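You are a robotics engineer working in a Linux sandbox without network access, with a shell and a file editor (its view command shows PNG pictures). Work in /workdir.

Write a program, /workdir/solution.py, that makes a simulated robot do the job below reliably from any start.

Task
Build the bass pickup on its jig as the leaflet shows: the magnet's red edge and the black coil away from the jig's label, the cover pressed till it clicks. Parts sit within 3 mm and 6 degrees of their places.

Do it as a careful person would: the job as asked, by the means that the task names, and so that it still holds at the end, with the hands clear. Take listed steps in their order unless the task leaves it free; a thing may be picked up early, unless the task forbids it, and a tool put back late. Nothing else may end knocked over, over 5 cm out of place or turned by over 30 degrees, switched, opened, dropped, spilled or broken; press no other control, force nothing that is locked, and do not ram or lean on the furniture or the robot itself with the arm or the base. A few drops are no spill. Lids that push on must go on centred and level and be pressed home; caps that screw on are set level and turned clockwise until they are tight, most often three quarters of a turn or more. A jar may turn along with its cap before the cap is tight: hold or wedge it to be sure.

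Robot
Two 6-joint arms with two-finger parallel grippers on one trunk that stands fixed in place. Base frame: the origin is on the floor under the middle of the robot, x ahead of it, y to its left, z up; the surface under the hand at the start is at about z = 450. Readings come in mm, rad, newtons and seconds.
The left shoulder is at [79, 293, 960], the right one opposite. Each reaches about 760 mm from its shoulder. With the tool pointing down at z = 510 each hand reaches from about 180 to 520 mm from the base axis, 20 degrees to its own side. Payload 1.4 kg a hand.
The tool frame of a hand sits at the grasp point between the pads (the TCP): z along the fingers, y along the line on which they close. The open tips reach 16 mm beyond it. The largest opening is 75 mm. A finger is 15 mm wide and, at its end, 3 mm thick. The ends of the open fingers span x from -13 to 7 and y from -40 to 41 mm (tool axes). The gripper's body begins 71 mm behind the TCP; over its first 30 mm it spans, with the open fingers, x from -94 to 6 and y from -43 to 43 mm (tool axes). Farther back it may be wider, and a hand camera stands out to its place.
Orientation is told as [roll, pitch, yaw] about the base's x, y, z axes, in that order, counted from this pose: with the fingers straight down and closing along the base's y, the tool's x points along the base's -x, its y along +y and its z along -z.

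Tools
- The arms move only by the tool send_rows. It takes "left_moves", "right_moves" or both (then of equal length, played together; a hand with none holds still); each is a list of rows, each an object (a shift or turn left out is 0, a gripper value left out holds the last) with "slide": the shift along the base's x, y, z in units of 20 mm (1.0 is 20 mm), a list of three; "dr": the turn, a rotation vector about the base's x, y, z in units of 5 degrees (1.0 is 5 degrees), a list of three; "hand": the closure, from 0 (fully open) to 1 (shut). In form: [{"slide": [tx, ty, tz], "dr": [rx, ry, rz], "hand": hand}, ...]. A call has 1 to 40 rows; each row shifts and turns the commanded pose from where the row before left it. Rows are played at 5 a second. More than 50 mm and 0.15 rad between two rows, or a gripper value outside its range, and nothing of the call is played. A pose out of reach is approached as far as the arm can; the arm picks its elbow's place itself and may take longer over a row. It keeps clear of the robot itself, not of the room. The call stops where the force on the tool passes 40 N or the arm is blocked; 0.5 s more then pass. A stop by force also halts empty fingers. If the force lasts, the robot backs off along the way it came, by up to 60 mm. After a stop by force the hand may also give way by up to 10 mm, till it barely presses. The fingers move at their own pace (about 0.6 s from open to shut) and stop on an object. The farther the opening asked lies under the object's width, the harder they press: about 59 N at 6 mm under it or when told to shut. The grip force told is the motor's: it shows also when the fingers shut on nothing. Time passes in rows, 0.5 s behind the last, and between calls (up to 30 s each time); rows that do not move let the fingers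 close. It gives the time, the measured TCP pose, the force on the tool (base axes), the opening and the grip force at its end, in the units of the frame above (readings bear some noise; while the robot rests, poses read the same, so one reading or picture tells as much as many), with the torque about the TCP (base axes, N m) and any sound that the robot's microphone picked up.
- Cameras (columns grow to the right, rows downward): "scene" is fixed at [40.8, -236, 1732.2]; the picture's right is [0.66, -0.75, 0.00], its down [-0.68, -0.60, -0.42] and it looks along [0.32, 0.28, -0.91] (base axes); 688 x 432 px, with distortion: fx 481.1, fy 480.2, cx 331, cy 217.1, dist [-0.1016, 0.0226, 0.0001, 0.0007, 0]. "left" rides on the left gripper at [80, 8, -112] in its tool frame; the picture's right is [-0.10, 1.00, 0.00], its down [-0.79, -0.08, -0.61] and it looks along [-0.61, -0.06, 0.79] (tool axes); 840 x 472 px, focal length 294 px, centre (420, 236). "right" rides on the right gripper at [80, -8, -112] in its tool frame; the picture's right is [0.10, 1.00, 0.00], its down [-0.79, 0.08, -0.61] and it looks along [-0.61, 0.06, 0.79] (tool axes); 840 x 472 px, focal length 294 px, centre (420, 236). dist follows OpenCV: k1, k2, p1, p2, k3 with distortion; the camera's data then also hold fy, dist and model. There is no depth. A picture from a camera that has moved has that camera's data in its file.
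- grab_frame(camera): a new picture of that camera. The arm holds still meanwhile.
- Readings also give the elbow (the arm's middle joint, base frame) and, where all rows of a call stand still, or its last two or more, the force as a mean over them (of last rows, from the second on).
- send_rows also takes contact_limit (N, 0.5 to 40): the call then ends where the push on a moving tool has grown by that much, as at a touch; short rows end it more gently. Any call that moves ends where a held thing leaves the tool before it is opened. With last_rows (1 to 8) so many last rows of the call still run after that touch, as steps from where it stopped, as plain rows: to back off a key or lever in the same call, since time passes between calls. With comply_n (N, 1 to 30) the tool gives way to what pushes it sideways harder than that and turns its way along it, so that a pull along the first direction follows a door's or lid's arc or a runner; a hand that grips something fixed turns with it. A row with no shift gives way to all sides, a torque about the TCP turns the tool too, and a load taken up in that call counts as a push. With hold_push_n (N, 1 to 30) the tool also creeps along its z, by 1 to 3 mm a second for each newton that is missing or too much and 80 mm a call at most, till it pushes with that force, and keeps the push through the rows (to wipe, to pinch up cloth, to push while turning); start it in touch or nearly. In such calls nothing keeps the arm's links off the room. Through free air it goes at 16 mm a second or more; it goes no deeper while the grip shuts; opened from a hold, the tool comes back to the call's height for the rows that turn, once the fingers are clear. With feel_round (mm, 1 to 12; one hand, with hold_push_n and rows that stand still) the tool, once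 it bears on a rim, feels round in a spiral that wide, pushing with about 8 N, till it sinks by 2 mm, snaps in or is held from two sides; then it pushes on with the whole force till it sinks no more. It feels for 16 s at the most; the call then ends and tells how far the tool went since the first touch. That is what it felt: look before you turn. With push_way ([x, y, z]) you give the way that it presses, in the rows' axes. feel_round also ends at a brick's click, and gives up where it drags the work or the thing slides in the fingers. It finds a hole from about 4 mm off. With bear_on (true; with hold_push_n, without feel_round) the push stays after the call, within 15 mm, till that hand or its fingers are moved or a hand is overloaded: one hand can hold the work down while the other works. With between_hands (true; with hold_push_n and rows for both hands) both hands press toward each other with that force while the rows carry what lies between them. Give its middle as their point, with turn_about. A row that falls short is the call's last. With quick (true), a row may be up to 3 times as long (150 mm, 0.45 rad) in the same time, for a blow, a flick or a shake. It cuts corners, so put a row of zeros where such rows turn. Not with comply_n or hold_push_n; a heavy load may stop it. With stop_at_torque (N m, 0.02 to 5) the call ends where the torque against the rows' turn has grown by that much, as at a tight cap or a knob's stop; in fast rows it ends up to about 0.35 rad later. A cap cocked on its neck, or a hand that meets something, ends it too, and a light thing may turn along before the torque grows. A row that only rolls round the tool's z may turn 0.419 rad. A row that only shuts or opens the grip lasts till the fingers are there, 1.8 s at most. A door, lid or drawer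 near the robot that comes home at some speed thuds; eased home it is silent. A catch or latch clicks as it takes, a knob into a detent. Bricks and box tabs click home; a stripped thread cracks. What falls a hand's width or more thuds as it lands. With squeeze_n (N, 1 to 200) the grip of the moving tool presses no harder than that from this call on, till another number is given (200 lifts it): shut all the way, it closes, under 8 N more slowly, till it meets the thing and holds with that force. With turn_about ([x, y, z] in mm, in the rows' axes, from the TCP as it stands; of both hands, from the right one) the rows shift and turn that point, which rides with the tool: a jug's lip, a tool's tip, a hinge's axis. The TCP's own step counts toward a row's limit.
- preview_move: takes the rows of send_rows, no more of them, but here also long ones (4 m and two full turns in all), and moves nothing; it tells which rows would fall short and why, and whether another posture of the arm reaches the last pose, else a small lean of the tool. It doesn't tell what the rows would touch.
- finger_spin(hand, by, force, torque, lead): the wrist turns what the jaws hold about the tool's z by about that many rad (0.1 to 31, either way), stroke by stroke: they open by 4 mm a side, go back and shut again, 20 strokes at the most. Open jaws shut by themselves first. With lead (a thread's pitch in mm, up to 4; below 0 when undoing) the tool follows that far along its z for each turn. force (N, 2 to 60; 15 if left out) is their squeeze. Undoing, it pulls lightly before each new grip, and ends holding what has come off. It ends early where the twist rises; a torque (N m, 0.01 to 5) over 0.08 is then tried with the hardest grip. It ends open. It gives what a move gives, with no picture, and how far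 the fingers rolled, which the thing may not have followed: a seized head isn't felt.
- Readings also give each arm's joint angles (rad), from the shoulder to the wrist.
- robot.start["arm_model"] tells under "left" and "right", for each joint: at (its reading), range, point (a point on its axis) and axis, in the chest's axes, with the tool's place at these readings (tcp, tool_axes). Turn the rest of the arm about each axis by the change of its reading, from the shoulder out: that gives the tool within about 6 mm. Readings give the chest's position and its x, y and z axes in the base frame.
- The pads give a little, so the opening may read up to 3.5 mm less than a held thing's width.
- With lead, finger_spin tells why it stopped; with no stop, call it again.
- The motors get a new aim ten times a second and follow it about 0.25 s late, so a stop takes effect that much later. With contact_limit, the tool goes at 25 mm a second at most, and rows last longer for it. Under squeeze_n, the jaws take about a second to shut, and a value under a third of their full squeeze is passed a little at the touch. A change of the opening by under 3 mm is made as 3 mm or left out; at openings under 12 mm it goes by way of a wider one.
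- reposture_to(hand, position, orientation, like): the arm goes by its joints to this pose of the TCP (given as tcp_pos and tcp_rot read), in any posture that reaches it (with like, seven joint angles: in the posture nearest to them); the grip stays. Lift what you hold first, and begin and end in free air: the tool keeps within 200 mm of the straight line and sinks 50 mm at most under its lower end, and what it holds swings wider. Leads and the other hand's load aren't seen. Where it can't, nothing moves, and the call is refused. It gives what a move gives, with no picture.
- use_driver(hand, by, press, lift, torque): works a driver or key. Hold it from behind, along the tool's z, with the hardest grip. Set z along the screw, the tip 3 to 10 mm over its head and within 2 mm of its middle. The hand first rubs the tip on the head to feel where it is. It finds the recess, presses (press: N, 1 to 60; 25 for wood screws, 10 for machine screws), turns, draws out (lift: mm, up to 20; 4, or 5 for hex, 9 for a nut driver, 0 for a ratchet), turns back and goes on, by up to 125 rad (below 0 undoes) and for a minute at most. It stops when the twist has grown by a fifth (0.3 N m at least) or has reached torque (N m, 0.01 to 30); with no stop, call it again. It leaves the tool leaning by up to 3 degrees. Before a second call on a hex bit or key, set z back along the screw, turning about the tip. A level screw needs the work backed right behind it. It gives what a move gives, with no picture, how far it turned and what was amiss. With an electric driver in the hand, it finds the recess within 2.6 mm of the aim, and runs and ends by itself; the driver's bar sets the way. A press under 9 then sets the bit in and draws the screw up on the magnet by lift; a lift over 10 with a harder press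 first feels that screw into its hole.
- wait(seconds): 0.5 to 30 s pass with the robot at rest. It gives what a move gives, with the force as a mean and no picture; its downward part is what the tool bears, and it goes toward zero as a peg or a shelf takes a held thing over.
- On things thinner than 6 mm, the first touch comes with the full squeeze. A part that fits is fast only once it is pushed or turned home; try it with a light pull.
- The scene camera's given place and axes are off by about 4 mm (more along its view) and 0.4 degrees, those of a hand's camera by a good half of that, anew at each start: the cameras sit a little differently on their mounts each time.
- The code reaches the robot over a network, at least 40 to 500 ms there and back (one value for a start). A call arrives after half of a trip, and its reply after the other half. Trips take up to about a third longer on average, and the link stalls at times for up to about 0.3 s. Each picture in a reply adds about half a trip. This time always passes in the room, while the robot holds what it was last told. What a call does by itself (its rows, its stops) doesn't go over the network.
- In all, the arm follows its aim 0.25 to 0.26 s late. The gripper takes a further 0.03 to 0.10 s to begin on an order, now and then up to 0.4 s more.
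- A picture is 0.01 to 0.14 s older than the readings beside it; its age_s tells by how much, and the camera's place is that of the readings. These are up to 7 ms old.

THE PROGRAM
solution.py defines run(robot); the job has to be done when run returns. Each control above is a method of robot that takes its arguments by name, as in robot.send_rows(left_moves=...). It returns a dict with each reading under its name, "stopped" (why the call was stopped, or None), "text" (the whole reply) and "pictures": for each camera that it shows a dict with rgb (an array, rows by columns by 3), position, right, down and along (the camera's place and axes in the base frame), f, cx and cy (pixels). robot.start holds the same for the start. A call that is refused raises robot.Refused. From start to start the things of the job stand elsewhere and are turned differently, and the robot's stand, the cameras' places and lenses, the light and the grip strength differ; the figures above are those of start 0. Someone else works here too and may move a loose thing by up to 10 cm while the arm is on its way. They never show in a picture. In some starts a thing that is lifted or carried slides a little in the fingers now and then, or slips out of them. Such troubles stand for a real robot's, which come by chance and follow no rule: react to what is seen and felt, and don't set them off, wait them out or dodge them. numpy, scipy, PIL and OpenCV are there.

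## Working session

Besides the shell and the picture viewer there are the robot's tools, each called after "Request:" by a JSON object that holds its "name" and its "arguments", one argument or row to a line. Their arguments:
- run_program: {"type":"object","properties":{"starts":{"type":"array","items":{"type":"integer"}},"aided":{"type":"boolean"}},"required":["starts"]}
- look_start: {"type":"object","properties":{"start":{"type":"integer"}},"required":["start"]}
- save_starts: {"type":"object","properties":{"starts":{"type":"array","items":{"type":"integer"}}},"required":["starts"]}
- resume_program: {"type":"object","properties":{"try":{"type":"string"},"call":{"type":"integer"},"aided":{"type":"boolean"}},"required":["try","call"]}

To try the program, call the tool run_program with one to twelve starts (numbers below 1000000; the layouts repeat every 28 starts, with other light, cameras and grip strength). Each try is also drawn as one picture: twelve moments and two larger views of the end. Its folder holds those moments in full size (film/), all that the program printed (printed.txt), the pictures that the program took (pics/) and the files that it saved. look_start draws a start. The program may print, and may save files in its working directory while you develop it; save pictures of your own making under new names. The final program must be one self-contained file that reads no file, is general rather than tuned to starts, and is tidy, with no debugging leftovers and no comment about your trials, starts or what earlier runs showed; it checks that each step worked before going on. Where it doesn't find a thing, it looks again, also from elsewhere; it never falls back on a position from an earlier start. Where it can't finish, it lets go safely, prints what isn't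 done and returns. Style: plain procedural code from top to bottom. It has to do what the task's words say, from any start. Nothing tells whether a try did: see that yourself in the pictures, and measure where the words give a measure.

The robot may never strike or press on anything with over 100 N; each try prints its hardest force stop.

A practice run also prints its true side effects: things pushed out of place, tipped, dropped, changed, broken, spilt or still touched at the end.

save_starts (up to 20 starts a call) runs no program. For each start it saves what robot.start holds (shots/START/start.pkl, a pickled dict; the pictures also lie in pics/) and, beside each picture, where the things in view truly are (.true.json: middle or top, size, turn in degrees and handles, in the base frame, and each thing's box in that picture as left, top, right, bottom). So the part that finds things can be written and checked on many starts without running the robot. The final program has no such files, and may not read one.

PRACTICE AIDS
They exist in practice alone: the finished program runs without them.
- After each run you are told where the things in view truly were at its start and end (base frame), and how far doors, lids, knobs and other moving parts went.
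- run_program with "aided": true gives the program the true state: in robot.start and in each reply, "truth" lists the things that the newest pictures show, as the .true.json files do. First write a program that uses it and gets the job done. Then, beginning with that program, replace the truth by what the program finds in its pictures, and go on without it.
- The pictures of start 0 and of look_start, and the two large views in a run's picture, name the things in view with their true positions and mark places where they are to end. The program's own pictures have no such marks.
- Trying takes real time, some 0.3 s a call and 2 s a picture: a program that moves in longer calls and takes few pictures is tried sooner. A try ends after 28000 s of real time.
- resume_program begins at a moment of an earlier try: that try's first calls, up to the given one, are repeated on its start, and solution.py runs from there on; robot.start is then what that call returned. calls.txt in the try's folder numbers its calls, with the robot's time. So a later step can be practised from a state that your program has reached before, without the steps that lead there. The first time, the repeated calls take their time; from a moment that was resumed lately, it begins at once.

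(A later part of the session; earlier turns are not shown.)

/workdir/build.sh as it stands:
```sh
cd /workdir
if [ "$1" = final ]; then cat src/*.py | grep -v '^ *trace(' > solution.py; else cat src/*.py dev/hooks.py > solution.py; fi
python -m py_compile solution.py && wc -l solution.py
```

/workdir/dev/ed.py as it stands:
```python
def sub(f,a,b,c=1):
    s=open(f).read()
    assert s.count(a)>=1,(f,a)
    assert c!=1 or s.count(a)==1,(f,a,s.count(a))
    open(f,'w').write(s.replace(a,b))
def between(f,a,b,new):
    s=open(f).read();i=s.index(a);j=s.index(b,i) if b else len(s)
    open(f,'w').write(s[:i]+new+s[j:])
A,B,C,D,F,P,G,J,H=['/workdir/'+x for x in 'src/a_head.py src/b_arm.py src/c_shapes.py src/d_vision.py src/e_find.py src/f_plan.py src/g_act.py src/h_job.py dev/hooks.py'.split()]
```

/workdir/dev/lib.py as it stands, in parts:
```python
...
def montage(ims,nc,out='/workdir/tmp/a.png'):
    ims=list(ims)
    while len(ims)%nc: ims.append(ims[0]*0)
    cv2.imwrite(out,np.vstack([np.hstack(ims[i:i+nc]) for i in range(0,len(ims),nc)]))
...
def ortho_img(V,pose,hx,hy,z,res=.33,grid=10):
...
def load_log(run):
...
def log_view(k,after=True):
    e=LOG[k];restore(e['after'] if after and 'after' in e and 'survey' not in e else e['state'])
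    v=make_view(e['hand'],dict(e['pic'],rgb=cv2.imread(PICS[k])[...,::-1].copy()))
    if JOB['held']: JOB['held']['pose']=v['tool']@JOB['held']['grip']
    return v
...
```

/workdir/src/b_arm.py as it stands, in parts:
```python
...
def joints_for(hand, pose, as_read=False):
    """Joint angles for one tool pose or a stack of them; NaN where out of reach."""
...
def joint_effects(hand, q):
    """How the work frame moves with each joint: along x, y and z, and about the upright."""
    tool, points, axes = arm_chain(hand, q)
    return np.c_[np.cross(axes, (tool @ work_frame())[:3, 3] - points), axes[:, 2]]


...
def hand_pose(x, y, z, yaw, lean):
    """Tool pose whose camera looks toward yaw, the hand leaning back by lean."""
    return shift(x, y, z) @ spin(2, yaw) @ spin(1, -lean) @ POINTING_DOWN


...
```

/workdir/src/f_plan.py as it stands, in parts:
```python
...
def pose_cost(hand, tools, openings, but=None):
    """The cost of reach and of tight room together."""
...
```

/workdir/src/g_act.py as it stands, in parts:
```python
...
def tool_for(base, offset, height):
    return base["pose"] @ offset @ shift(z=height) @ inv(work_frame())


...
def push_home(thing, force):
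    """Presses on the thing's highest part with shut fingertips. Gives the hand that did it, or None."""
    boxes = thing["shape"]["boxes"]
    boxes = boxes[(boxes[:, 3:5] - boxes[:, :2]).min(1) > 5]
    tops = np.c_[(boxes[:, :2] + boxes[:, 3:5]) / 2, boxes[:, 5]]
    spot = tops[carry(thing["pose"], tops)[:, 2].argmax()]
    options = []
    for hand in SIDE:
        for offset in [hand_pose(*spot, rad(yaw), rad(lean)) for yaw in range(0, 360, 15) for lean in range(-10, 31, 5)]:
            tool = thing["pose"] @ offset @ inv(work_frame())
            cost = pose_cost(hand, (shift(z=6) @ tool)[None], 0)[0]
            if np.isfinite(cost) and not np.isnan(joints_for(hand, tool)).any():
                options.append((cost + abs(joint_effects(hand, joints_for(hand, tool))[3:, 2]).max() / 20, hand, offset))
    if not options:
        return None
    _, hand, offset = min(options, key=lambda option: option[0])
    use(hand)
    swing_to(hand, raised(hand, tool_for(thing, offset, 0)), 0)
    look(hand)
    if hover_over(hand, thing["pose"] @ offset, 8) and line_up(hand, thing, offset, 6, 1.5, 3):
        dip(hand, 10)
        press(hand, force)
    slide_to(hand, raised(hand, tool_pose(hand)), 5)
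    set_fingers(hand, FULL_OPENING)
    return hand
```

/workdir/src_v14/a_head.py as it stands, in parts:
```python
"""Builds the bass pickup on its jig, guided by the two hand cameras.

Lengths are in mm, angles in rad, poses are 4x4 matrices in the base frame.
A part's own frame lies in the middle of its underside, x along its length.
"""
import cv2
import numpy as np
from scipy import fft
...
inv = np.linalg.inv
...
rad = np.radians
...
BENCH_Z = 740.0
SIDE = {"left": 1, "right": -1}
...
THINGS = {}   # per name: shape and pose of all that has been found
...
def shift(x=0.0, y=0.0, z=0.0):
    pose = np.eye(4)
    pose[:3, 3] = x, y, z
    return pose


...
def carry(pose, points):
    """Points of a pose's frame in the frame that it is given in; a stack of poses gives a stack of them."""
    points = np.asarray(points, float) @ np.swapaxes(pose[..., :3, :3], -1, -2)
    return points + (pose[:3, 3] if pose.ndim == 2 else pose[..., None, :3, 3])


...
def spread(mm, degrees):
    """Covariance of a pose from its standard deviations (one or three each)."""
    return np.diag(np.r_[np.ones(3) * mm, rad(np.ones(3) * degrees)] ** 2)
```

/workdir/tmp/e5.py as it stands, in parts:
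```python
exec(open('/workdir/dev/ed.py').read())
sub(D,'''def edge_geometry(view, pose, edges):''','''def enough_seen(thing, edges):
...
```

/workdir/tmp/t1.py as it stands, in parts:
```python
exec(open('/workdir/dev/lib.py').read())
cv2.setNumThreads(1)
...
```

View /workdir/runs/033_start49/film.png

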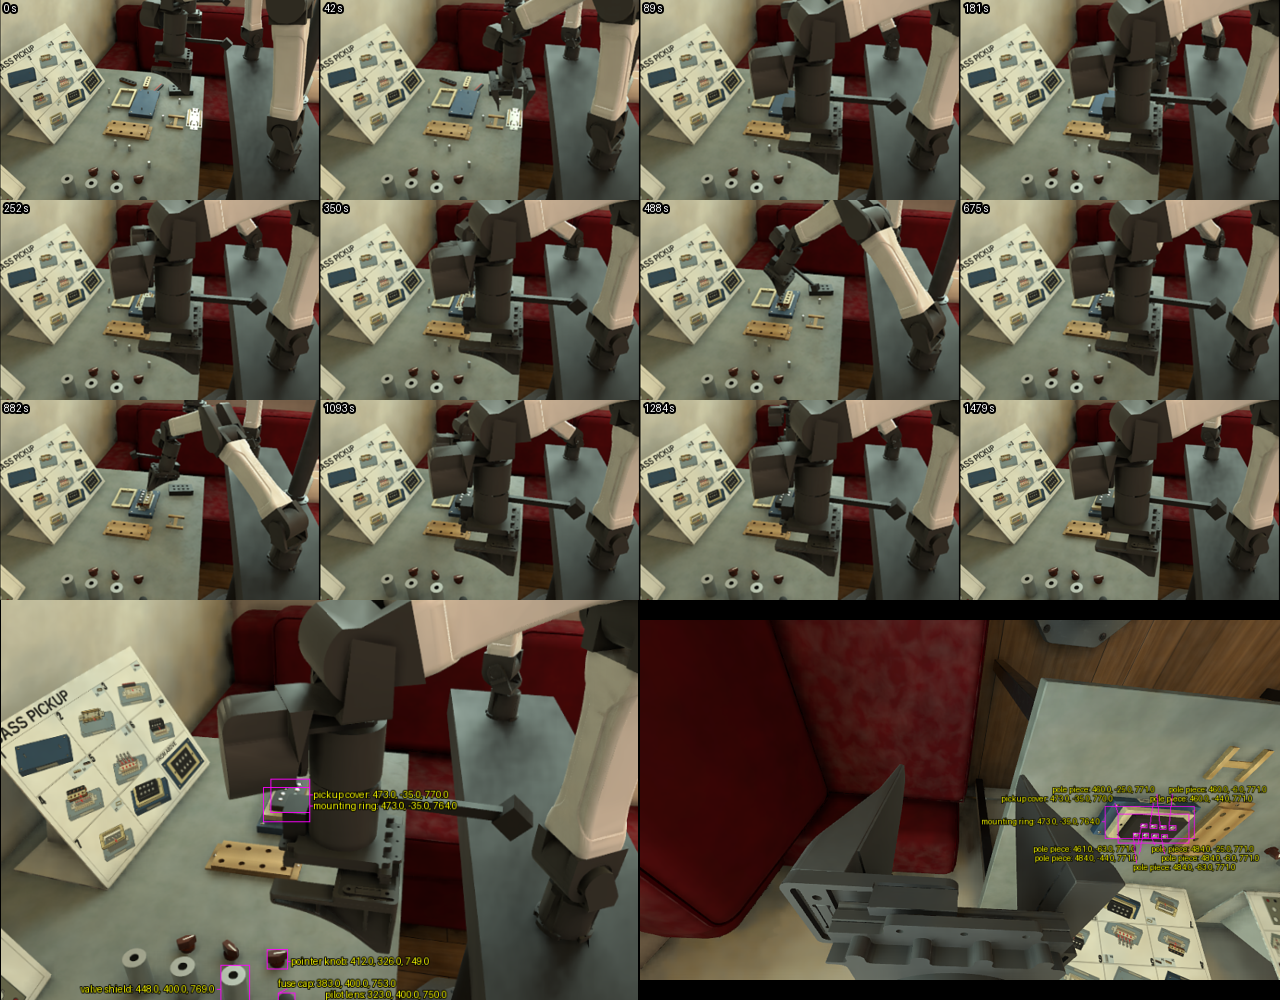

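```bash
cd /workdir && cp -r src src_v33 && cat > dev/lint.py <<'E'
import ast,re,sys,collections
s=open('/workdir/solution.py').read();t=ast.parse(s);L=s.split('\n')
names=collections.Counter(re.findall(r'[A-Za-z_]\w*',s))
for n in t.body:
    ids=[n.name] if isinstance(n,ast.FunctionDef) else [x.id for tg in getattr(n,'targets',[]) for x in ast.walk(tg) if isinstance(x,ast.Name)]
    for i in ids:
        if names[i]<2: print('unused',i)
    if isinstance(n,ast.FunctionDef):
        st={x.id for x in ast.walk(n) if isinstance(x,ast.Name) and isinstance(x.ctx,ast.Store)}|{a.arg for a in n.args.args}
        ld={x.id for x in ast.walk(n) if isinstance(x,ast.Name) and isinstance(x.ctx,ast.Load)}
        if st-ld-{'_'}: print('unused local',n.name,st-ld-{'_'})
        k=n.lineno-2
        if L[k].strip() and not L[k].startswith('#') or (not L[k].strip() and L[k-1].strip() and not L[k-1].startswith('# ---')): print('blank lines before',n.name)
for i,l in enumerate(L):
    if len(l)>120: print('long',i+1,len(l),l[:60])
    if l!=l.rstrip(): print('trailing',i+1)
    if l.startswith('# ---') and (L[i-1].strip() or L[i-2].strip() or not L[i-3].strip()): print('section spacing',i+1,l[60:])
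keys=collections.Counter(re.findall(r'"([a-z_ ]+)"',s));print([k for k,c in keys.items() if c==1])
print(len(L),'lines')
E
sh build.sh final && python dev/lint.py; grep -c EDGE runs/0[23]*_start*/out.txt | grep -v ":0"; grep -n "#" solution.py | grep -v "# ---" | cut -c1-160
```

```text
1972 solution.py
blank lines before line
unused run
section spacing 1525 ------ looking and handling
long 1838 121         for offset in [hand_pose(*spot, rad(yaw), rad(lean))
long 1842 121                 options.append((cost + abs(joint_effects(han
['left', 'xyz', '_joint angles', 'click', 'snap', '_opening', 'arm_model', 'point', 'chest position', 'stopped', 'out of reach', 'down', 'along', 'position', 'magnet on edge', 'coil on edge', 'cover on edge', 'cx', 'cy', 'ij', 'on edge', 'would fall short']
1973 lines
20:JOB = {}      # the robot, its last reply and the progress of the work
21:ARMS = {}     # per hand: command, readings and calibration
22:THINGS = {}   # per name: shape and pose of all that has been found
90:FRICTION = rad([0.4, 0.5, 1.0, 1.25, 1.1, 0.8])       # how far a moving joint trails its command
91:LOAD_FRICTION = rad([0.0, 0.125, 0.0, 0.0, 0.0, 0.0])  # and how much more for each N m
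92:DROOP = rad([0.0, 0.1, 0.3, 0.0, 0.0, 0.0])           # middle of that band
93:BACKLASH = rad([0.065, 0.0, 0.0, 0.0, 0.065, 0.03])   # reading minus link, by the side that is driven
95:STIFFNESS = np.array([80, 80, 80, 10, 10, 10])        # N m for each rad of command beyond the joint
96:RESTING = rad([0.2, -0.1, -0.3, 0.0, 0.37, 0.3])      # command less reading at which a joint does not creep
97:PULSE = np.array([1.8, 1.55, 1.5, 1.25, 1.4, 1.25])   # the shortest pulse that moves a joint, in units of its friction
98:STEERED = np.array([0, 1, 0, 1, 1, 1])                # the joints that make fine corrections
101:# An arm's errors: six each of joint offsets, sag under load, camera mount and root.
419:# Edges are rows of a point and a direction, boxes rows of two corners,
420:# posts rows of x, y, foot, top and radius.
517:# How parts are gripped: points between the fingertips, the fingers' heading there, the width, a cost.
552:PUSHES = {"plate": 7, "coil": 7, "pole": 7, "cover": 34, "ring": 10}   # how hard a part may be pressed home
566:FINGER_PROFILE = np.array([   # along the tool's z: front edge, back edge, thickness
570:COARSE, MEDIUM, FINE = 5.6, 2.8, 1.4   # blurs of the edge maps, in pixels
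850:LOOKS = {   # kind of shape, heights of the face that is looked for, its patches (half sizes, middle, tone)
1051:    for fit in sorted(fits, key=lambda fit: -fit["rank"])[:2]:   # a row of holes also fits when it is shifted
1293:GAPS = (9.0, 6.0, 3.5)      # room between an open finger and the part
1294:DETOUR = 4.0                # cost of setting a part down and gripping it anew
1298:SIGHT = np.linspace([80, 0, -112], [0, 0, FINGER_TIP], 12)   # from the camera to the fingertips
1527:SURVEY = (   # for the left hand: x, y, z, yaw and lean
1532:CARRY_Z = BENCH_Z + 56       # everything on the bench is lower than this
1534:ENTRY_AIMS = (0, 0, 0.8, -0.8, 1.6, -1.6)   # along the line of sight, where the camera judges worst
1537:PRESENT = {"pole": 0.15}     # the share of its edges that shows a thing to be there
```

```bash
cd /workdir && cat > tmp/e1.py <<'E'
exec(open('/workdir/dev/ed.py').read())
between(G,"    options = []\n    for hand in SIDE:\n        for offset","    if not options:",'''    offsets = [hand_pose(*spot, rad(yaw), rad(lean)) for yaw in range(0, 360, 15) for lean in range(-10, 31, 5)]
    options = []
    for hand in SIDE:
        for offset in offsets:
            tool = tool_for(thing, offset, 0)
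            cost, q = pose_cost(hand, (shift(z=6) @ tool)[None], 0)[0], joints_for(hand, tool)
            if np.isfinite(cost) and not np.isnan(q).any():
                options.append((cost + abs(joint_effects(hand, q)[3:, 2]).max() / 20, hand, offset))
''')
sub(B,'''FRICTION = rad([0.4, 0.5, 1.0, 1.25, 1.1, 0.8])       # how far a moving joint trails its command
LOAD_FRICTION = rad([0.0, 0.125, 0.0, 0.0, 0.0, 0.0])  # and how much more for each N m
DROOP = rad([0.0, 0.1, 0.3, 0.0, 0.0, 0.0])           # middle of that band
BACKLASH = rad([0.065, 0.0, 0.0, 0.0, 0.065, 0.03])   # reading minus link, by the side that is driven
FLEX = np.array([0.12, 0.04, 0.04, 0.04, 0.05, 0.05])
STIFFNESS = np.array([80, 80, 80, 10, 10, 10])        # N m for each rad of command beyond the joint
RESTING = rad([0.2, -0.1, -0.3, 0.0, 0.37, 0.3])      # command less reading at which a joint does not creep
PULSE = np.array([1.8, 1.55, 1.5, 1.25, 1.4, 1.25])   # the shortest pulse that moves a joint, in units of its friction
STEERED = np.array([0, 1, 0, 1, 1, 1])                # the joints that make fine corrections
''','''FRICTION = rad([0.4, 0.5, 1.0, 1.25, 1.1, 0.8])         # how far a moving joint trails its command
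LOAD_FRICTION = rad([0.0, 0.125, 0.0, 0.0, 0.0, 0.0])   # and how much more for each N m
DROOP = rad([0.0, 0.1, 0.3, 0.0, 0.0, 0.0])             # middle of that band
BACKLASH = rad([0.065, 0.0, 0.0, 0.0, 0.065, 0.03])     # reading less link, by the side that is driven
FLEX = np.array([0.12, 0.04, 0.04, 0.04, 0.05, 0.05])   # and by how far the command leads
STIFFNESS = np.array([80, 80, 80, 10, 10, 10])          # N m for each rad of command beyond the joint
RESTING = rad([0.2, -0.1, -0.3, 0.0, 0.37, 0.3])        # command less reading at which a joint does not creep
PULSE = np.array([1.8, 1.55, 1.5, 1.25, 1.4, 1.25])     # the least pulse that moves a joint, in units of its friction
STEERED = np.array([0, 1, 0, 1, 1, 1])                  # the joints that make fine corrections
''')
sub(A,'''"""Builds the bass pickup on its jig, guided by the two hand cameras.

''','''"""Builds the bass pickup on its jig, guided by the two hand cameras.

A tour of the bench calibrates the arms on the jig and finds the parts by their colours and edges. Each part
is then picked up, steered onto its guides by sight, pressed home if need be and checked in a new picture.
When a step fails, the bench is toured again.

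''')
sub(G,'''CARRY_Z = BENCH_Z + 56       # everything on the bench is lower than this
HOVER = 4.0
ENTRY_AIMS = (0, 0, 0.8, -0.8, 1.6, -1.6)   # along the line of sight, where the camera judges worst
IN_HAND = spread([0.5, 0.15, 1.0], [0.5, 2.0, 0.5])
SLIPPED = spread([2.5, 0.3, 2.5], [0.7, 5.0, 0.7])
PRESENT = {"pole": 0.15}     # the share of its edges that shows a thing to be there
''','''CARRY_Z = BENCH_Z + 56                      # everything on the bench is lower than this
HOVER = 4.0                                 # height over its guides at which a part is lined up
ENTRY_AIMS = (0, 0, 0.8, -0.8, 1.6, -1.6)   # along the line of sight, where the camera judges worst
PRESENT = {"pole": 0.15}                    # the share of its edges that shows a thing to be there
IN_HAND = spread([0.5, 0.15, 1.0], [0.5, 2.0, 0.5])
SLIPPED = spread([2.5, 0.3, 2.5], [0.7, 5.0, 0.7])
''')
sub(P,'''GAPS = (9.0, 6.0, 3.5)      # room between an open finger and the part
DETOUR = 4.0                # cost of setting a part down and gripping it anew
BODY_FRONT, BODY_TOP = 163.0, 858.0
''','''GAPS = (9.0, 6.0, 3.5)                # room between an open finger and the part
DETOUR = 4.0                          # cost of setting a part down and gripping it anew
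BODY_FRONT, BODY_TOP = 163.0, 858.0   # the robot's own trunk, which the hands keep clear of
''')
for f in (A,B,C,D,F,P,G):
    s=open(f).read().rstrip('\n')+'\n\n\n';open(f,'w').write(s)
s=open(J).read().rstrip('\n')+'\n';open(J,'w').write(s)
E
python tmp/e1.py; sh build.sh final && python dev/lint.py; sh build.sh
```

```text
1979 solution.py
blank lines before line
unused run
['left', 'xyz', '_joint angles', 'click', 'snap', '_opening', 'arm_model', 'point', 'chest position', 'stopped', 'out of reach', 'down', 'along', 'position', 'magnet on edge', 'coil on edge', 'cover on edge', 'cx', 'cy', 'ij', 'on edge', 'would fall short']
1980 lines
2057 solution.py
```

Request:
{"name": "run_program", "arguments": {
  "starts": [56,58,59,60,61,62,63,64,66,69,73,74]
}}

```text
start 56: the program ran to its end; ended at 1266 s after 746 calls; force stops 0; side effects: none; picture: runs/034_start56/film.png
truly, at the start (base frame, mm): base plate middle [266.0, 125.0, 755.0], turned 70.0 degrees; bar magnet middle [562.0, -219.0, 744.0], turned 142.0 degrees; black coil middle [372.0, -180.0, 746.0], turned 70.0 degrees; cream coil middle [327.0, -34.0, 746.0], turned -12.0 degrees; pole piece middle [282.0, -116.0, 752.0], turned -86.0 degrees; pole piece middle [457.0, -139.0, 752.0], turned 16.0 degrees; pole piece middle [350.0, 69.0, 752.0], turned -130.0 degrees; pole piece middle [545.0, 206.0, 752.0], turned -77.0 degrees; pole piece middle [538.0, -133.0, 752.0], turned -82.0 degrees; pole piece middle [568.0, 157.0, 752.0], turned 148.0 degrees; pole piece middle [369.0, 14.0, 752.0], turned 178.0 degrees; pole piece middle [476.0, 3.0, 752.0], turned -59.0 degrees; mounting ring middle [557.0, -12.0, 745.0], turned 68.0 degrees; pickup cover middle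 [265.0, -212.0, 751.0], turned -48.0 degrees; pointer knob middle [362.0, 327.0, 749.0], turned -70.0 degrees; pointer knob middle [428.0, 327.0, 749.0], turned -125.0 degrees
truly, at the end (base frame, mm): base plate middle [422.0, -35.0, 765.0], turned 90.0 degrees; black coil middle [434.0, -35.0, 772.0], turned 90.0 degrees; cream coil middle [410.0, -35.0, 772.0], turned 90.0 degrees; pole piece middle [434.0, -7.0, 771.0], turned -65.0 degrees; pole piece middle [410.0, -45.0, 771.0], turned 35.0 degrees; pole piece middle [435.0, -25.0, 771.0], turned -110.0 degrees; pole piece middle [434.0, -44.0, 771.0], turned 45.0 degrees; pole piece middle [410.0, -7.0, 771.0], turned -47.0 degrees; pole piece middle [434.0, -64.0, 771.0], turned -32.0 degrees; pole piece middle [410.0, -26.0, 771.0], turned -60.0 degrees; pole piece middle [410.0, -63.0, 771.0], turned 169.0 degrees; mounting ring middle [422.0, -35.0, 764.0], turned 90.0 degrees; pickup cover middle [422.0, -35.0, 770.0], turned 90.0 degrees; pointer knob middle [428.0, 327.0, 749.0], turned -125.0 degrees; pointer knob middle [494.0, 326.0, 749.0], turned -50.0 degrees
real 2786 cpu 155 MB 334 seated 14 surveys 1 misses 4 lost 0

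start 58: the program ran to its end; ended at 1183 s after 752 calls; force stops 0; side effects: none; picture: runs/034_start58/film.png
truly, at the start (base frame, mm): base plate middle [325.0, 243.0, 749.0], turned 46.0 degrees; bar magnet middle [414.0, -133.0, 744.0], turned -96.0 degrees; black coil middle [574.0, -46.0, 746.0], turned 130.0 degrees; cream coil middle [505.0, -129.0, 746.0], turned 14.0 degrees; pole piece middle [385.0, 67.0, 752.0], turned -13.0 degrees; pole piece middle [528.0, 62.0, 752.0], turned 52.0 degrees; pole piece middle [591.0, 330.0, 752.0], turned -177.0 degrees; pole piece middle [326.0, 74.0, 752.0], turned 162.0 degrees; pole piece middle [524.0, 155.0, 752.0], turned -77.0 degrees; pole piece middle [562.0, 343.0, 752.0], turned -117.0 degrees; pole piece middle [404.0, 3.0, 752.0], turned -32.0 degrees; pole piece middle [499.0, -35.0, 752.0], turned 104.0 degrees; mounting ring middle [616.0, 116.0, 745.0], turned 77.0 degrees; pickup cover middle [327.0, -43.0, 751.0], turned 121.0 degrees; pointer knob middle [412.0, 426.0, 749.0], turned -70.0 degrees; pointer knob middle [478.0, 427.0, 749.0], turned -125.0 degrees
truly, at the end (base frame, mm): base plate middle [473.0, 65.0, 765.0], turned -90.0 degrees; black coil middle [485.0, 66.0, 772.0], turned 91.0 degrees; cream coil middle [461.0, 66.0, 772.0], turned 91.0 degrees; pole piece middle [461.0, 94.0, 771.0], turned -13.0 degrees; pole piece middle [461.0, 75.0, 771.0], turned -10.0 degrees; pole piece middle [485.0, 94.0, 771.0], turned 2.0 degrees; pole piece middle [485.0, 56.0, 771.0], turned -166.0 degrees; pole piece middle [461.0, 37.0, 771.0], turned -90.0 degrees; pole piece middle [485.0, 37.0, 771.0], turned -147.0 degrees; pole piece middle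 [461.0, 56.0, 771.0], turned 164.0 degrees; pole piece middle [485.0, 76.0, 771.0], turned 106.0 degrees; mounting ring middle [474.0, 65.0, 764.0], turned 90.0 degrees; pickup cover middle [473.0, 65.0, 770.0], turned 90.0 degrees; pilot lens middle [323.0, 500.0, 750.0], turned -90.0 degrees; fuse cap middle [383.0, 500.0, 753.0], turned -90.0 degrees; pointer knob middle [412.0, 426.0, 749.0], turned -70.0 degrees
real 2516 cpu 160 MB 310 seated 14 surveys 1 misses 3 lost 0

start 59: the program ran to its end; ended at 1522 s after 890 calls; force stops 0; side effects: none; picture: runs/034_start59/film.png
truly, at the start (base frame, mm): base plate middle [564.0, 159.0, 749.0], turned 176.0 degrees; bar magnet middle [535.0, -39.0, 744.0], turned -16.0 degrees; black coil middle [283.0, -98.0, 746.0], turned 79.0 degrees; cream coil middle [509.0, -130.0, 746.0], turned 43.0 degrees; pole piece middle [467.0, 159.0, 752.0], turned -42.0 degrees; pole piece middle [339.0, 77.0, 752.0], turned 28.0 degrees; pole piece middle [606.0, -44.0, 752.0], turned 71.0 degrees; pole piece middle [280.0, 78.0, 752.0], turned 150.0 degrees; pole piece middle [368.0, -66.0, 752.0], turned 86.0 degrees; pole piece middle [446.0, 305.0, 752.0], turned 47.0 degrees; pole piece middle [235.0, 137.0, 752.0], turned 73.0 degrees; pole piece middle [345.0, 132.0, 752.0], turned 170.0 degrees; mounting ring middle [536.0, 64.0, 745.0], turned -95.0 degrees; pickup cover middle [305.0, 1.0, 751.0], turned 0.0 degrees; pointer knob middle [362.0, 427.0, 749.0], turned -70.0 degrees; pointer knob middle [428.0, 427.0, 749.0], turned -125.0 degrees
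truly, at the end (base frame, mm): black coil middle [435.0, 66.0, 772.0], turned 90.0 degrees; cream coil middle [411.0, 65.0, 772.0], turned 90.0 degrees; pole piece middle [411.0, 56.0, 771.0], turned -56.0 degrees; pole piece middle [411.0, 36.0, 771.0], turned 43.0 degrees; pole piece middle [435.0, 76.0, 771.0], turned 74.0 degrees; pole piece middle [435.0, 94.0, 771.0], turned 0.0 degrees; pole piece middle [435.0, 56.0, 771.0], turned -66.0 degrees; pole piece middle [411.0, 94.0, 771.0], turned 15.0 degrees; pole piece middle [435.0, 37.0, 771.0], turned -1.0 degrees; pole piece middle [411.0, 75.0, 771.0], turned -174.0 degrees; mounting ring middle [422.0, 65.0, 764.0], turned -90.0 degrees; pickup cover middle [423.0, 65.0, 770.0], turned -90.0 degrees; pilot lens middle [273.0, 500.0, 750.0], turned -90.0 degrees; pointer knob middle [362.0, 427.0, 749.0], turned -70.0 degrees; fuse cap middle [333.0, 500.0, 753.0], turned -90.0 degrees; valve shield middle [398.0, 500.0, 769.0], turned -90.0 degrees
real 3061 cpu 219 MB 320 seated 14 surveys 3 misses 3 lost 1

start 60: the program ran to its end; ended at 1512 s after 720 calls; force stops 0; side effects: none; picture: runs/034_start60/film.png
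truly, at the start (base frame, mm): base plate middle [295.0, 233.0, 754.0], turned 34.0 degrees; bar magnet middle [384.0, -147.0, 744.0], turned 159.0 degrees; black coil middle [568.0, -103.0, 746.0], turned -102.0 degrees; cream coil middle [473.0, -94.0, 746.0], turned -123.0 degrees; pole piece middle [410.0, 346.0, 752.0], turned 93.0 degrees; pole piece middle [345.0, 18.0, 752.0], turned -78.0 degrees; pole piece middle [598.0, 295.0, 752.0], turned 35.0 degrees; pole piece middle [467.0, 298.0, 752.0], turned 145.0 degrees; pole piece middle [297.0, 37.0, 752.0], turned 16.0 degrees; pole piece middle [361.0, -32.0, 752.0], turned 125.0 degrees; pole piece middle [350.0, 151.0, 752.0], turned -12.0 degrees; pole piece middle [459.0, 344.0, 752.0], turned -25.0 degrees; mounting ring middle [537.0, 90.0, 745.0], turned 127.0 degrees; pickup cover middle [246.0, -57.0, 751.0], turned -78.0 degrees; pointer knob middle [362.0, 427.0, 749.0], turned -70.0 degrees; pointer knob middle [428.0, 427.0, 749.0], turned -125.0 degrees
truly, at the end (base frame, mm): black coil middle [435.0, 66.0, 772.0], turned -90.0 degrees; cream coil middle [411.0, 65.0, 772.0], turned -90.0 degrees; pole piece middle [435.0, 94.0, 771.0], turned -115.0 degrees; pole piece middle [411.0, 56.0, 771.0], turned -76.0 degrees; pole piece middle [411.0, 94.0, 771.0], turned -141.0 degrees; pole piece middle [435.0, 37.0, 771.0], turned -83.0 degrees; pole piece middle [435.0, 56.0, 771.0], turned -150.0 degrees; pole piece middle [411.0, 36.0, 771.0], turned 132.0 degrees; pole piece middle [411.0, 75.0, 771.0], turned 154.0 degrees; pole piece middle [435.0, 75.0, 771.0], turned -54.0 degrees; mounting ring middle [423.0, 66.0, 764.0], turned 90.0 degrees; pickup cover middle [423.0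, 65.0, 770.0], turned -90.0 degrees; pilot lens middle [273.0, 500.0, 750.0], turned -90.0 degrees; fuse cap middle [333.0, 500.0, 753.0], turned -90.0 degrees; pointer knob middle [362.0, 427.0, 749.0], turned -70.0 degrees; valve shield middle [398.0, 500.0, 769.0], turned -90.0 degrees
real 2929 cpu 170 MB 308 seated 14 surveys 2 misses 2 lost 0

start 61: the program ran to its end; ended at 1459 s after 955 calls; force stops 0; side effects: none; picture: runs/034_start61/film.png
truly, at the start (base frame, mm): base plate middle [343.0, 105.0, 757.0], turned -90.0 degrees; bar magnet middle [324.0, -171.0, 744.0], turned -83.0 degrees; black coil middle [666.0, -18.0, 746.0], turned 101.0 degrees; cream coil middle [406.0, -121.0, 746.0], turned 147.0 degrees; pole piece middle [481.0, 116.0, 752.0], turned 163.0 degrees; pole piece middle [557.0, 266.0, 752.0], turned -20.0 degrees; pole piece middle [620.0, -135.0, 752.0], turned 17.0 degrees; pole piece middle [409.0, 249.0, 752.0], turned 82.0 degrees; pole piece middle [497.0, -82.0, 752.0], turned 59.0 degrees; pole piece middle [633.0, 129.0, 752.0], turned 80.0 degrees; pole piece middle [516.0, 244.0, 752.0], turned 71.0 degrees; pole piece middle [392.0, 213.0, 752.0], turned -64.0 degrees; mounting ring middle [584.0, 36.0, 745.0], turned -88.0 degrees; pickup cover middle [296.0, -57.0, 751.0], turned -81.0 degrees; pilot lens middle [323.0, 450.0, 750.0], turned -90.0 degrees; fuse cap middle [383.0, 450.0, 753.0], turned -90.0 degrees
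truly, at the end (base frame, mm): base plate middle [473.0, 14.0, 765.0], turned -90.0 degrees; black coil middle [485.0, 15.0, 772.0], turned 90.0 degrees; cream coil middle [461.0, 14.0, 772.0], turned -90.0 degrees; pole piece middle [461.0, -15.0, 771.0], turned -65.0 degrees; pole piece middle [485.0, -14.0, 771.0], turned 81.0 degrees; pole piece middle [461.0, 24.0, 771.0], turned 165.0 degrees; pole piece middle [485.0, 5.0, 771.0], turned 81.0 degrees; pole piece middle [461.0, 42.0, 771.0], turned -66.0 degrees; pole piece middle [485.0, 25.0, 771.0], turned 46.0 degrees; pole piece middle [485.0, 43.0, 771.0], turned 55.0 degrees; pole piece middle [461.0, 5.0, 771.0], turned 116.0 degrees; mounting ring middle [473.0, 14.0, 764.0], turned -90.0 degrees; pickup cover middle [473.0, 14.0, 770.0], turned -89.0 degrees; pilot lens middle [323.0, 450.0, 750.0], turned -90.0 degrees; fuse cap middle [383.0, 450.0, 753.0], turned -90.0 degrees; valve shield middle [448.0, 450.0, 769.0], turned -90.0 degrees
real 3114 cpu 147 MB 325 seated 14 surveys 1 misses 3 lost 0

start 62: the program ran to its end; ended at 1126 s after 674 calls; force stops 0; side effects: none; picture: runs/034_start62/film.png
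truly, at the start (base frame, mm): base plate middle [280.0, 78.0, 757.0], turned -63.0 degrees; bar magnet middle [282.0, -234.0, 744.0], turned -177.0 degrees; black coil middle [508.0, -232.0, 746.0], turned -149.0 degrees; cream coil middle [546.0, -95.0, 746.0], turned -175.0 degrees; pole piece middle [368.0, -132.0, 752.0], turned -139.0 degrees; pole piece middle [626.0, 119.0, 752.0], turned -89.0 degrees; pole piece middle [273.0, -18.0, 752.0], turned 115.0 degrees; pole piece middle [406.0, 258.0, 752.0], turned 6.0 degrees; pole piece middle [422.0, -170.0, 752.0], turned -127.0 degrees; pole piece middle [594.0, 200.0, 752.0], turned -49.0 degrees; pole piece middle [409.0, -126.0, 752.0], turned 17.0 degrees; pole piece middle [563.0, -139.0, 752.0], turned 11.0 degrees; mounting ring middle [570.0, 3.0, 745.0], turned 147.0 degrees; pickup cover middle [266.0, -105.0, 751.0], turned -95.0 degrees; pointer knob middle [362.0, 327.0, 749.0], turned -70.0 degrees; pointer knob middle [428.0, 327.0, 749.0], turned -125.0 degrees
truly, at the end (base frame, mm): base plate middle [422.0, -35.0, 765.0], turned -90.0 degrees; black coil middle [434.0, -36.0, 772.0], turned -90.0 degrees; cream coil middle [411.0, -35.0, 772.0], turned -90.0 degrees; pole piece middle [434.0, -64.0, 771.0], turned 87.0 degrees; pole piece middle [434.0, -7.0, 771.0], turned -105.0 degrees; pole piece middle [410.0, -45.0, 771.0], turned 82.0 degrees; pole piece middle [434.0, -45.0, 771.0], turned -50.0 degrees; pole piece middle [410.0, -63.0, 771.0], turned 74.0 degrees; pole piece middle [434.0, -26.0, 771.0], turned 134.0 degrees; pole piece middle [410.0, -7.0, 771.0], turned 44.0 degrees; pole piece middle [410.0, -26.0, 771.0], turned 45.0 degrees; mounting ring middle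 [422.0, -35.0, 764.0], turned 90.0 degrees; pickup cover middle [422.0, -35.0, 770.0], turned -90.0 degrees; pilot lens middle [273.0, 400.0, 750.0], turned -90.0 degrees; pointer knob middle [362.0, 327.0, 749.0], turned -70.0 degrees
real 2380 cpu 162 MB 294 seated 14 surveys 1 misses 0 lost 0

start 63: the program ran to its end; ended at 1680 s after 898 calls; force stops 0; side effects: none; picture: runs/034_start63/film.png
truly, at the start (base frame, mm): base plate middle [367.0, -36.0, 755.0], turned -41.0 degrees; bar magnet middle [312.0, -5.0, 744.0], turned 127.0 degrees; black coil middle [545.0, -158.0, 746.0], turned -120.0 degrees; cream coil middle [630.0, -163.0, 746.0], turned -102.0 degrees; pole piece middle [450.0, 108.0, 752.0], turned 167.0 degrees; pole piece middle [278.0, 107.0, 752.0], turned -8.0 degrees; pole piece middle [528.0, -23.0, 752.0], turned -62.0 degrees; pole piece middle [404.0, 104.0, 752.0], turned -98.0 degrees; pole piece middle [475.0, -146.0, 752.0], turned 163.0 degrees; pole piece middle [353.0, 195.0, 752.0], turned -93.0 degrees; pole piece middle [617.0, -89.0, 752.0], turned 83.0 degrees; pole piece middle [541.0, 108.0, 752.0], turned 59.0 degrees; mounting ring middle [590.0, 15.0, 745.0], turned -90.0 degrees; pickup cover middle [356.0, -154.0, 751.0], turned 10.0 degrees; pointer knob middle [412.0, 376.0, 749.0], turned -70.0 degrees; pointer knob middle [478.0, 377.0, 749.0], turned -125.0 degrees
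truly, at the end (base frame, mm): pole piece middle [485.0, 44.0, 771.0], turned 124.0 degrees; pole piece middle [485.0, 25.0, 771.0], turned 25.0 degrees; pole piece middle [461.0, 25.0, 771.0], turned -15.0 degrees; pole piece middle [461.0, 6.0, 771.0], turned -101.0 degrees; pole piece middle [461.0, -13.0, 771.0], turned -31.0 degrees; pole piece middle [461.0, 44.0, 771.0], turned 75.0 degrees; pole piece middle [485.0, 6.0, 771.0], turned 125.0 degrees; pole piece middle [485.0, -12.0, 771.0], turned 45.0 degrees; mounting ring middle [473.0, 15.0, 764.0], turned -90.0 degrees; pickup cover middle [473.0, 15.0, 770.0], turned 90.0 degrees; valve shield middle [514.0, 450.0, 769.0], turned -90.0 degrees; valve shield middle [580.0, 450.0, 769.0], turned -90.0 degrees
real 3374 cpu 228 MB 344 seated 14 surveys 2 misses 7 lost 0

start 64: the program ran to its end; ended at 1410 s after 724 calls; force stops 0; side effects: none; picture: runs/034_start64/film.png
truly, at the start (base frame, mm): base plate middle [243.0, 105.0, 757.0], turned -90.0 degrees; bar magnet middle [356.0, -100.0, 744.0], turned 167.0 degrees; black coil middle [216.0, -196.0, 746.0], turned -133.0 degrees; cream coil middle [441.0, -155.0, 746.0], turned 167.0 degrees; pole piece middle [288.0, 275.0, 752.0], turned 143.0 degrees; pole piece middle [470.0, 0.0, 752.0], turned -162.0 degrees; pole piece middle [372.0, 114.0, 752.0], turned -14.0 degrees; pole piece middle [490.0, -98.0, 752.0], turned -15.0 degrees; pole piece middle [178.0, 73.0, 752.0], turned 5.0 degrees; pole piece middle [428.0, -10.0, 752.0], turned 36.0 degrees; pole piece middle [578.0, 88.0, 752.0], turned -163.0 degrees; pole piece middle [436.0, 93.0, 752.0], turned -66.0 degrees; mounting ring middle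 [535.0, -3.0, 745.0], turned 87.0 degrees; pickup cover middle [239.0, -68.0, 751.0], turned 101.0 degrees; pointer knob middle [312.0, 377.0, 749.0], turned -70.0 degrees; pointer knob middle [378.0, 377.0, 749.0], turned -125.0 degrees
truly, at the end (base frame, mm): base plate middle [373.0, 15.0, 765.0], turned -90.0 degrees; black coil middle [384.0, 15.0, 772.0], turned -90.0 degrees; cream coil middle [361.0, 15.0, 772.0], turned -90.0 degrees; pole piece middle [360.0, 44.0, 771.0], turned -26.0 degrees; pole piece middle [385.0, 6.0, 771.0], turned -141.0 degrees; pole piece middle [385.0, 44.0, 771.0], turned -60.0 degrees; pole piece middle [361.0, -14.0, 771.0], turned 15.0 degrees; pole piece middle [385.0, -14.0, 771.0], turned -135.0 degrees; pole piece middle [360.0, 25.0, 771.0], turned 175.0 degrees; pole piece middle [385.0, 25.0, 771.0], turned 138.0 degrees; pole piece middle [361.0, 6.0, 771.0], turned 143.0 degrees; mounting ring middle [373.0, 15.0, 764.0], turned 90.0 degrees; pickup cover middle [373.0, 15.0, 770.0], turned 90.0 degrees; fuse cap middle [283.0, 450.0, 753.0], turned -90.0 degrees; pilot lens middle [223.0, 450.0, 750.0], turned -90.0 degrees; pointer knob middle [312.0, 377.0, 749.0], turned -70.0 degrees
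real 2809 cpu 205 MB 302 seated 14 surveys 2 misses 1 lost 0

start 66: the program ran to its end; ended at 1371 s after 812 calls; force stops 0; side effects: none; picture: runs/034_start66/film.png
truly, at the start (base frame, mm): base plate middle [331.0, 112.0, 756.0], turned 32.0 degrees; bar magnet middle [386.0, 53.0, 744.0], turned 53.0 degrees; black coil middle [533.0, -156.0, 746.0], turned 49.0 degrees; cream coil middle [369.0, -52.0, 746.0], turned 175.0 degrees; pole piece middle [351.0, 257.0, 752.0], turned -36.0 degrees; pole piece middle [637.0, 200.0, 752.0], turned 51.0 degrees; pole piece middle [420.0, 321.0, 752.0], turned -23.0 degrees; pole piece middle [672.0, 200.0, 752.0], turned 71.0 degrees; pole piece middle [319.0, 289.0, 752.0], turned -55.0 degrees; pole piece middle [261.0, 19.0, 752.0], turned -60.0 degrees; pole piece middle [604.0, -65.0, 752.0], turned 174.0 degrees; pole piece middle [572.0, -43.0, 752.0], turned -114.0 degrees; mounting ring middle [617.0, 79.0, 745.0], turned 57.0 degrees; pickup cover middle [349.0, -137.0, 751.0], turned -155.0 degrees; pointer knob middle [412.0, 426.0, 749.0], turned -70.0 degrees; pointer knob middle [478.0, 427.0, 749.0], turned -125.0 degrees
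truly, at the end (base frame, mm): black coil middle [484.0, 65.0, 772.0], turned 90.0 degrees; cream coil middle [460.0, 65.0, 772.0], turned 90.0 degrees; pole piece middle [460.0, 36.0, 771.0], turned -36.0 degrees; pole piece middle [460.0, 93.0, 771.0], turned 38.0 degrees; pole piece middle [484.0, 75.0, 771.0], turned -39.0 degrees; pole piece middle [460.0, 56.0, 771.0], turned -65.0 degrees; pole piece middle [484.0, 56.0, 771.0], turned 77.0 degrees; pole piece middle [485.0, 94.0, 771.0], turned -15.0 degrees; pole piece middle [484.0, 36.0, 771.0], turned -166.0 degrees; pole piece middle [460.0, 74.0, 771.0], turned -103.0 degrees; mounting ring middle [472.0, 65.0, 764.0], turned 90.0 degrees; pickup cover middle [472.0, 65.0, 770.0], turned -90.0 degrees; pointer knob middle [412.0, 426.0, 749.0], turned -70.0 degrees; pointer knob middle [478.0, 427.0, 749.0], turned -125.0 degrees; valve shield middle [514.0, 500.0, 769.0], turned -90.0 degrees; pointer knob middle [544.0, 426.0, 749.0], turned -50.0 degrees
real 2907 cpu 176 MB 324 seated 14 surveys 2 misses 2 lost 1

start 69: the program ran to its end; ended at 1228 s after 698 calls; force stops 0; side effects: none; picture: runs/034_start69/film.png
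truly, at the start (base frame, mm): base plate middle [371.0, -51.0, 749.0], turned -47.0 degrees; bar magnet middle [313.0, -175.0, 744.0], turned 71.0 degrees; black coil middle [507.0, -185.0, 746.0], turned 171.0 degrees; cream coil middle [389.0, -219.0, 746.0], turned -44.0 degrees; pole piece middle [294.0, 57.0, 752.0], turned 98.0 degrees; pole piece middle [344.0, 145.0, 752.0], turned 104.0 degrees; pole piece middle [592.0, -79.0, 752.0], turned -22.0 degrees; pole piece middle [343.0, 225.0, 752.0], turned -30.0 degrees; pole piece middle [673.0, 57.0, 752.0], turned -37.0 degrees; pole piece middle [392.0, 53.0, 752.0], turned 129.0 degrees; pole piece middle [344.0, 188.0, 752.0], turned 60.0 degrees; pole piece middle [511.0, -131.0, 752.0], turned -122.0 degrees; mounting ring middle [568.0, 14.0, 745.0], turned -88.0 degrees; pickup cover middle [627.0, -157.0, 751.0], turned -166.0 degrees; pointer knob middle [412.0, 326.0, 749.0], turned -70.0 degrees; pilot lens middle [323.0, 400.0, 750.0], turned -90.0 degrees
truly, at the end (base frame, mm): pole piece middle [461.0, -7.0, 771.0], turned -96.0 degrees; pole piece middle [461.0, -45.0, 771.0], turned -105.0 degrees; pole piece middle [485.0, -45.0, 771.0], turned -19.0 degrees; pole piece middle [485.0, -64.0, 771.0], turned -31.0 degrees; pole piece middle [485.0, -26.0, 771.0], turned 160.0 degrees; pole piece middle [485.0, -7.0, 771.0], turned 145.0 degrees; pole piece middle [461.0, -64.0, 771.0], turned -120.0 degrees; pole piece middle [461.0, -26.0, 771.0], turned 89.0 degrees; mounting ring middle [473.0, -35.0, 764.0], turned -89.0 degrees; pickup cover middle [473.0, -35.0, 770.0], turned -90.0 degrees; pilot lens middle [323.0, 400.0, 750.0], turned -90.0 degrees; fuse cap middle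 [383.0, 400.0, 753.0], turned -90.0 degrees; valve shield middle [448.0, 400.0, 769.0], turned -90.0 degrees; pointer knob middle [412.0, 326.0, 749.0], turned -70.0 degrees; valve shield middle [514.0, 400.0, 769.0], turned -90.0 degrees; pointer knob middle [478.0, 327.0, 749.0], turned -125.0 degrees
real 2587 cpu 151 MB 333 seated 14 surveys 1 misses 0 lost 0

start 73: the program ran to its end; ended at 1072 s after 632 calls; force stops 0; side effects: none; picture: runs/034_start73/film.png
truly, at the start (base frame, mm): base plate middle [302.0, 245.0, 749.0], turned 61.0 degrees; bar magnet middle [485.0, -172.0, 744.0], turned 84.0 degrees; black coil middle [267.0, -189.0, 746.0], turned 150.0 degrees; cream coil middle [373.0, -153.0, 746.0], turned -8.0 degrees; pole piece middle [345.0, 110.0, 752.0], turned 19.0 degrees; pole piece middle [250.0, 80.0, 752.0], turned 77.0 degrees; pole piece middle [512.0, -78.0, 752.0], turned -38.0 degrees; pole piece middle [602.0, 185.0, 752.0], turned 154.0 degrees; pole piece middle [252.0, -22.0, 752.0], turned 177.0 degrees; pole piece middle [542.0, -51.0, 752.0], turned 111.0 degrees; pole piece middle [388.0, 312.0, 752.0], turned -103.0 degrees; pole piece middle [459.0, 259.0, 752.0], turned 12.0 degrees; mounting ring middle [547.0, 19.0, 745.0], turned 8.0 degrees; pickup cover middle [327.0, -2.0, 751.0], turned -62.0 degrees; pointer knob middle [362.0, 377.0, 749.0], turned -70.0 degrees; pointer knob middle [428.0, 377.0, 749.0], turned -125.0 degrees
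truly, at the end (base frame, mm): pole piece middle [411.0, 43.0, 771.0], turned -163.0 degrees; pole piece middle [435.0, -14.0, 771.0], turned 106.0 degrees; pole piece middle [410.0, 5.0, 771.0], turned 133.0 degrees; pole piece middle [435.0, 24.0, 771.0], turned -86.0 degrees; pole piece middle [435.0, 6.0, 771.0], turned -156.0 degrees; pole piece middle [411.0, -14.0, 771.0], turned 138.0 degrees; pole piece middle [411.0, 24.0, 771.0], turned 35.0 degrees; pole piece middle [435.0, 43.0, 771.0], turned -33.0 degrees; mounting ring middle [423.0, 14.0, 764.0], turned -90.0 degrees; pickup cover middle [423.0, 15.0, 770.0], turned -90.0 degrees; pointer knob middle [362.0, 377.0, 749.0], turned -70.0 degrees; pointer knob middle [428.0, 377.0, 749.0], turned -125.0 degrees; valve shield middle [464.0, 450.0, 769.0], turned -90.0 degrees; pointer knob middle [494.0, 376.0, 749.0], turned -50.0 degrees; valve shield middle [530.0, 450.0, 769.0], turned -90.0 degrees; amplifier chassis middle [468.0, 675.0, 794.0], turned -90.0 degrees
real 2267 cpu 144 MB 327 seated 14 surveys 1 misses 0 lost 0

start 74: the program ran to its end; ended at 1360 s after 665 calls; force stops 0; side effects: none; picture: runs/034_start74/film.png
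truly, at the start (base frame, mm): base plate middle [339.0, 155.0, 749.0], turned 91.0 degrees; bar magnet middle [429.0, -294.0, 744.0], turned -145.0 degrees; black coil middle [552.0, -245.0, 746.0], turned 159.0 degrees; cream coil middle [349.0, -108.0, 746.0], turned 66.0 degrees; pole piece middle [609.0, -49.0, 752.0], turned -177.0 degrees; pole piece middle [280.0, -116.0, 752.0], turned 1.0 degrees; pole piece middle [582.0, -167.0, 752.0], turned 11.0 degrees; pole piece middle [567.0, 48.0, 752.0], turned -81.0 degrees; pole piece middle [630.0, -131.0, 752.0], turned -21.0 degrees; pole piece middle [426.0, -212.0, 752.0], turned -169.0 degrees; pole piece middle [458.0, -233.0, 752.0], turned 128.0 degrees; pole piece middle [442.0, -175.0, 752.0], turned -23.0 degrees; mounting ring middle [542.0, -77.0, 745.0], turned -91.0 degrees; pickup cover middle [285.0, -250.0, 751.0], turned -47.0 degrees; pointer knob middle [362.0, 277.0, 749.0], turned -70.0 degrees; pointer knob middle [428.0, 277.0, 749.0], turned -125.0 degrees
truly, at the end (base frame, mm): base plate middle [424.0, -85.0, 765.0], turned 90.0 degrees; black coil middle [436.0, -85.0, 772.0], turned -90.0 degrees; cream coil middle [412.0, -85.0, 772.0], turned 90.0 degrees; pole piece middle [435.0, -57.0, 771.0], turned -176.0 degrees; pole piece middle [412.0, -113.0, 771.0], turned 1.0 degrees; pole piece middle [435.0, -114.0, 771.0], turned -125.0 degrees; pole piece middle [436.0, -95.0, 771.0], turned -108.0 degrees; pole piece middle [411.0, -76.0, 771.0], turned 5.0 degrees; pole piece middle [412.0, -95.0, 771.0], turned 22.0 degrees; pole piece middle [411.0, -57.0, 771.0], turned 138.0 degrees; pole piece middle [435.0, -76.0, 771.0], turned -6.0 degrees; mounting ring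 middle [424.0, -86.0, 764.0], turned -90.0 degrees; pickup cover middle [424.0, -85.0, 770.0], turned 90.0 degrees; valve shield middle [398.0, 350.0, 769.0], turned -90.0 degrees; valve shield middle [464.0, 350.0, 769.0], turned -90.0 degrees; pointer knob middle [428.0, 277.0, 749.0], turned -125.0 degrees
real 2723 cpu 145 MB 290 seated 14 surveys 1 misses 0 lost 0
```

```bash
cd /workdir; cat > dev/events.sh <<'E'
for d in /workdir/runs/$1_start*; do echo "=== ${d##*_}: $(grep -c 'enter False' $d/out.txt) misses"; grep -E "SURVEY#([3-9][0-9]|[0-9]{3})|LOST|pick False|SETDOWN False|place False|SEATED [^c].*False|SEATED c[^o].*False|at place|PLAN.*(EDGE|none)|CUT|RECOVER|press False|thud|  red flipped" $d/out.txt | sed 's/pole [0-9]://g' | cut -c1-140; done
E
sh dev/events.sh 034
cat > dev/magnets.py <<'E'
exec(open('/workdir/dev/lib.py').read())
ims=[]
for run in sorted(sum((glob.glob(f'/workdir/runs/{r}_start*') for r in sys.argv[1:]),[])):
    run=os.path.basename(run);L,_=load_log(run)
    k=max(k for k,e in enumerate(L) if e.get('sought')=='magnet' and e.get('scope')==4)
    v=log_view(k);im=ortho_img([dict(v,free=np.ones_like(v['free']))],THINGS['jig']['pose'],75,58,25,res=.5,grid=400)
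    lab=carry(inv(THINGS['jig']['pose']),[0,0,740.])[1]<0
    cv2.putText(im,run[9:]+(' robot below' if lab else ' robot ABOVE'),(4,16),0,.5,(0,255,255),1);ims.append(im)
montage(ims,6)
E
python dev/magnets.py 033 034
```

```text
=== start56: 4 misses
=== start58: 3 misses
=== start59: 3 misses
  189   !!CUT stopped in row 16 (left hand): the held thing left the tool; the commanded pose is now the measured one
  191  LOST plate 0.00 [552.3  161.52 789.94]
  191  pick False open 0.00 off 
  313 SURVEY#60 True rest:0.77 cover:0.78 ring:0.77 cream c:0.66 black c:0.71 magnet:0.82 plate:0.69^ 0.56 0.55 0.54 0.53 0.48 0.47 0.45 0.4
  407  pick False open 31.10 off 
  530 SURVEY#100 True rest:0.77 cover:0.80 ring:0.77 cream c:0.64 black c:0.70 magnet:0.78 0.58 0.55 0.55 0.54 0.53 0.44 0.41 0.41
=== start60: 2 misses
  267  pick False open 30.90 off 
  421 SURVEY#65 True rest:0.81 cover:0.73 ring:0.87 cream c:0.63 black c:0.69 magnet:0.73 0.61 0.56 0.55 0.53 0.48 0.47 0.46 0.46
=== start61: 3 misses
=== start62: 0 misses
=== start63: 7 misses
  386 SURVEY#67 True rest:0.82 cover:0.79 ring:0.81 cream c:0.58 black c:0.75 magnet:0.83 0.60 0.52 0.51 0.49 0.44 0.44 0.44 0.42
  688  place False
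=== start64: 1 misses
  251  pick False open 31.20 off 
  390 SURVEY#67 True cover:0.72 ring:0.79 cream c:0.70 black c:0.72 magnet:0.88 rest:0.79 0.55 0.48 0.48 0.48 0.47 0.45 0.43 0.42
=== start66: 2 misses
 1101   !!CUT stopped in row 7 (right hand): the held thing left the tool; the commanded pose is now the measured one
 1106  LOST ring 0.00 [464.38  53.31 792.85]
 1106  place False
 1232 SURVEY#212 True rest:0.79 ring:0.87
=== start69: 0 misses
=== start73: 0 misses
=== start74: 0 misses
```

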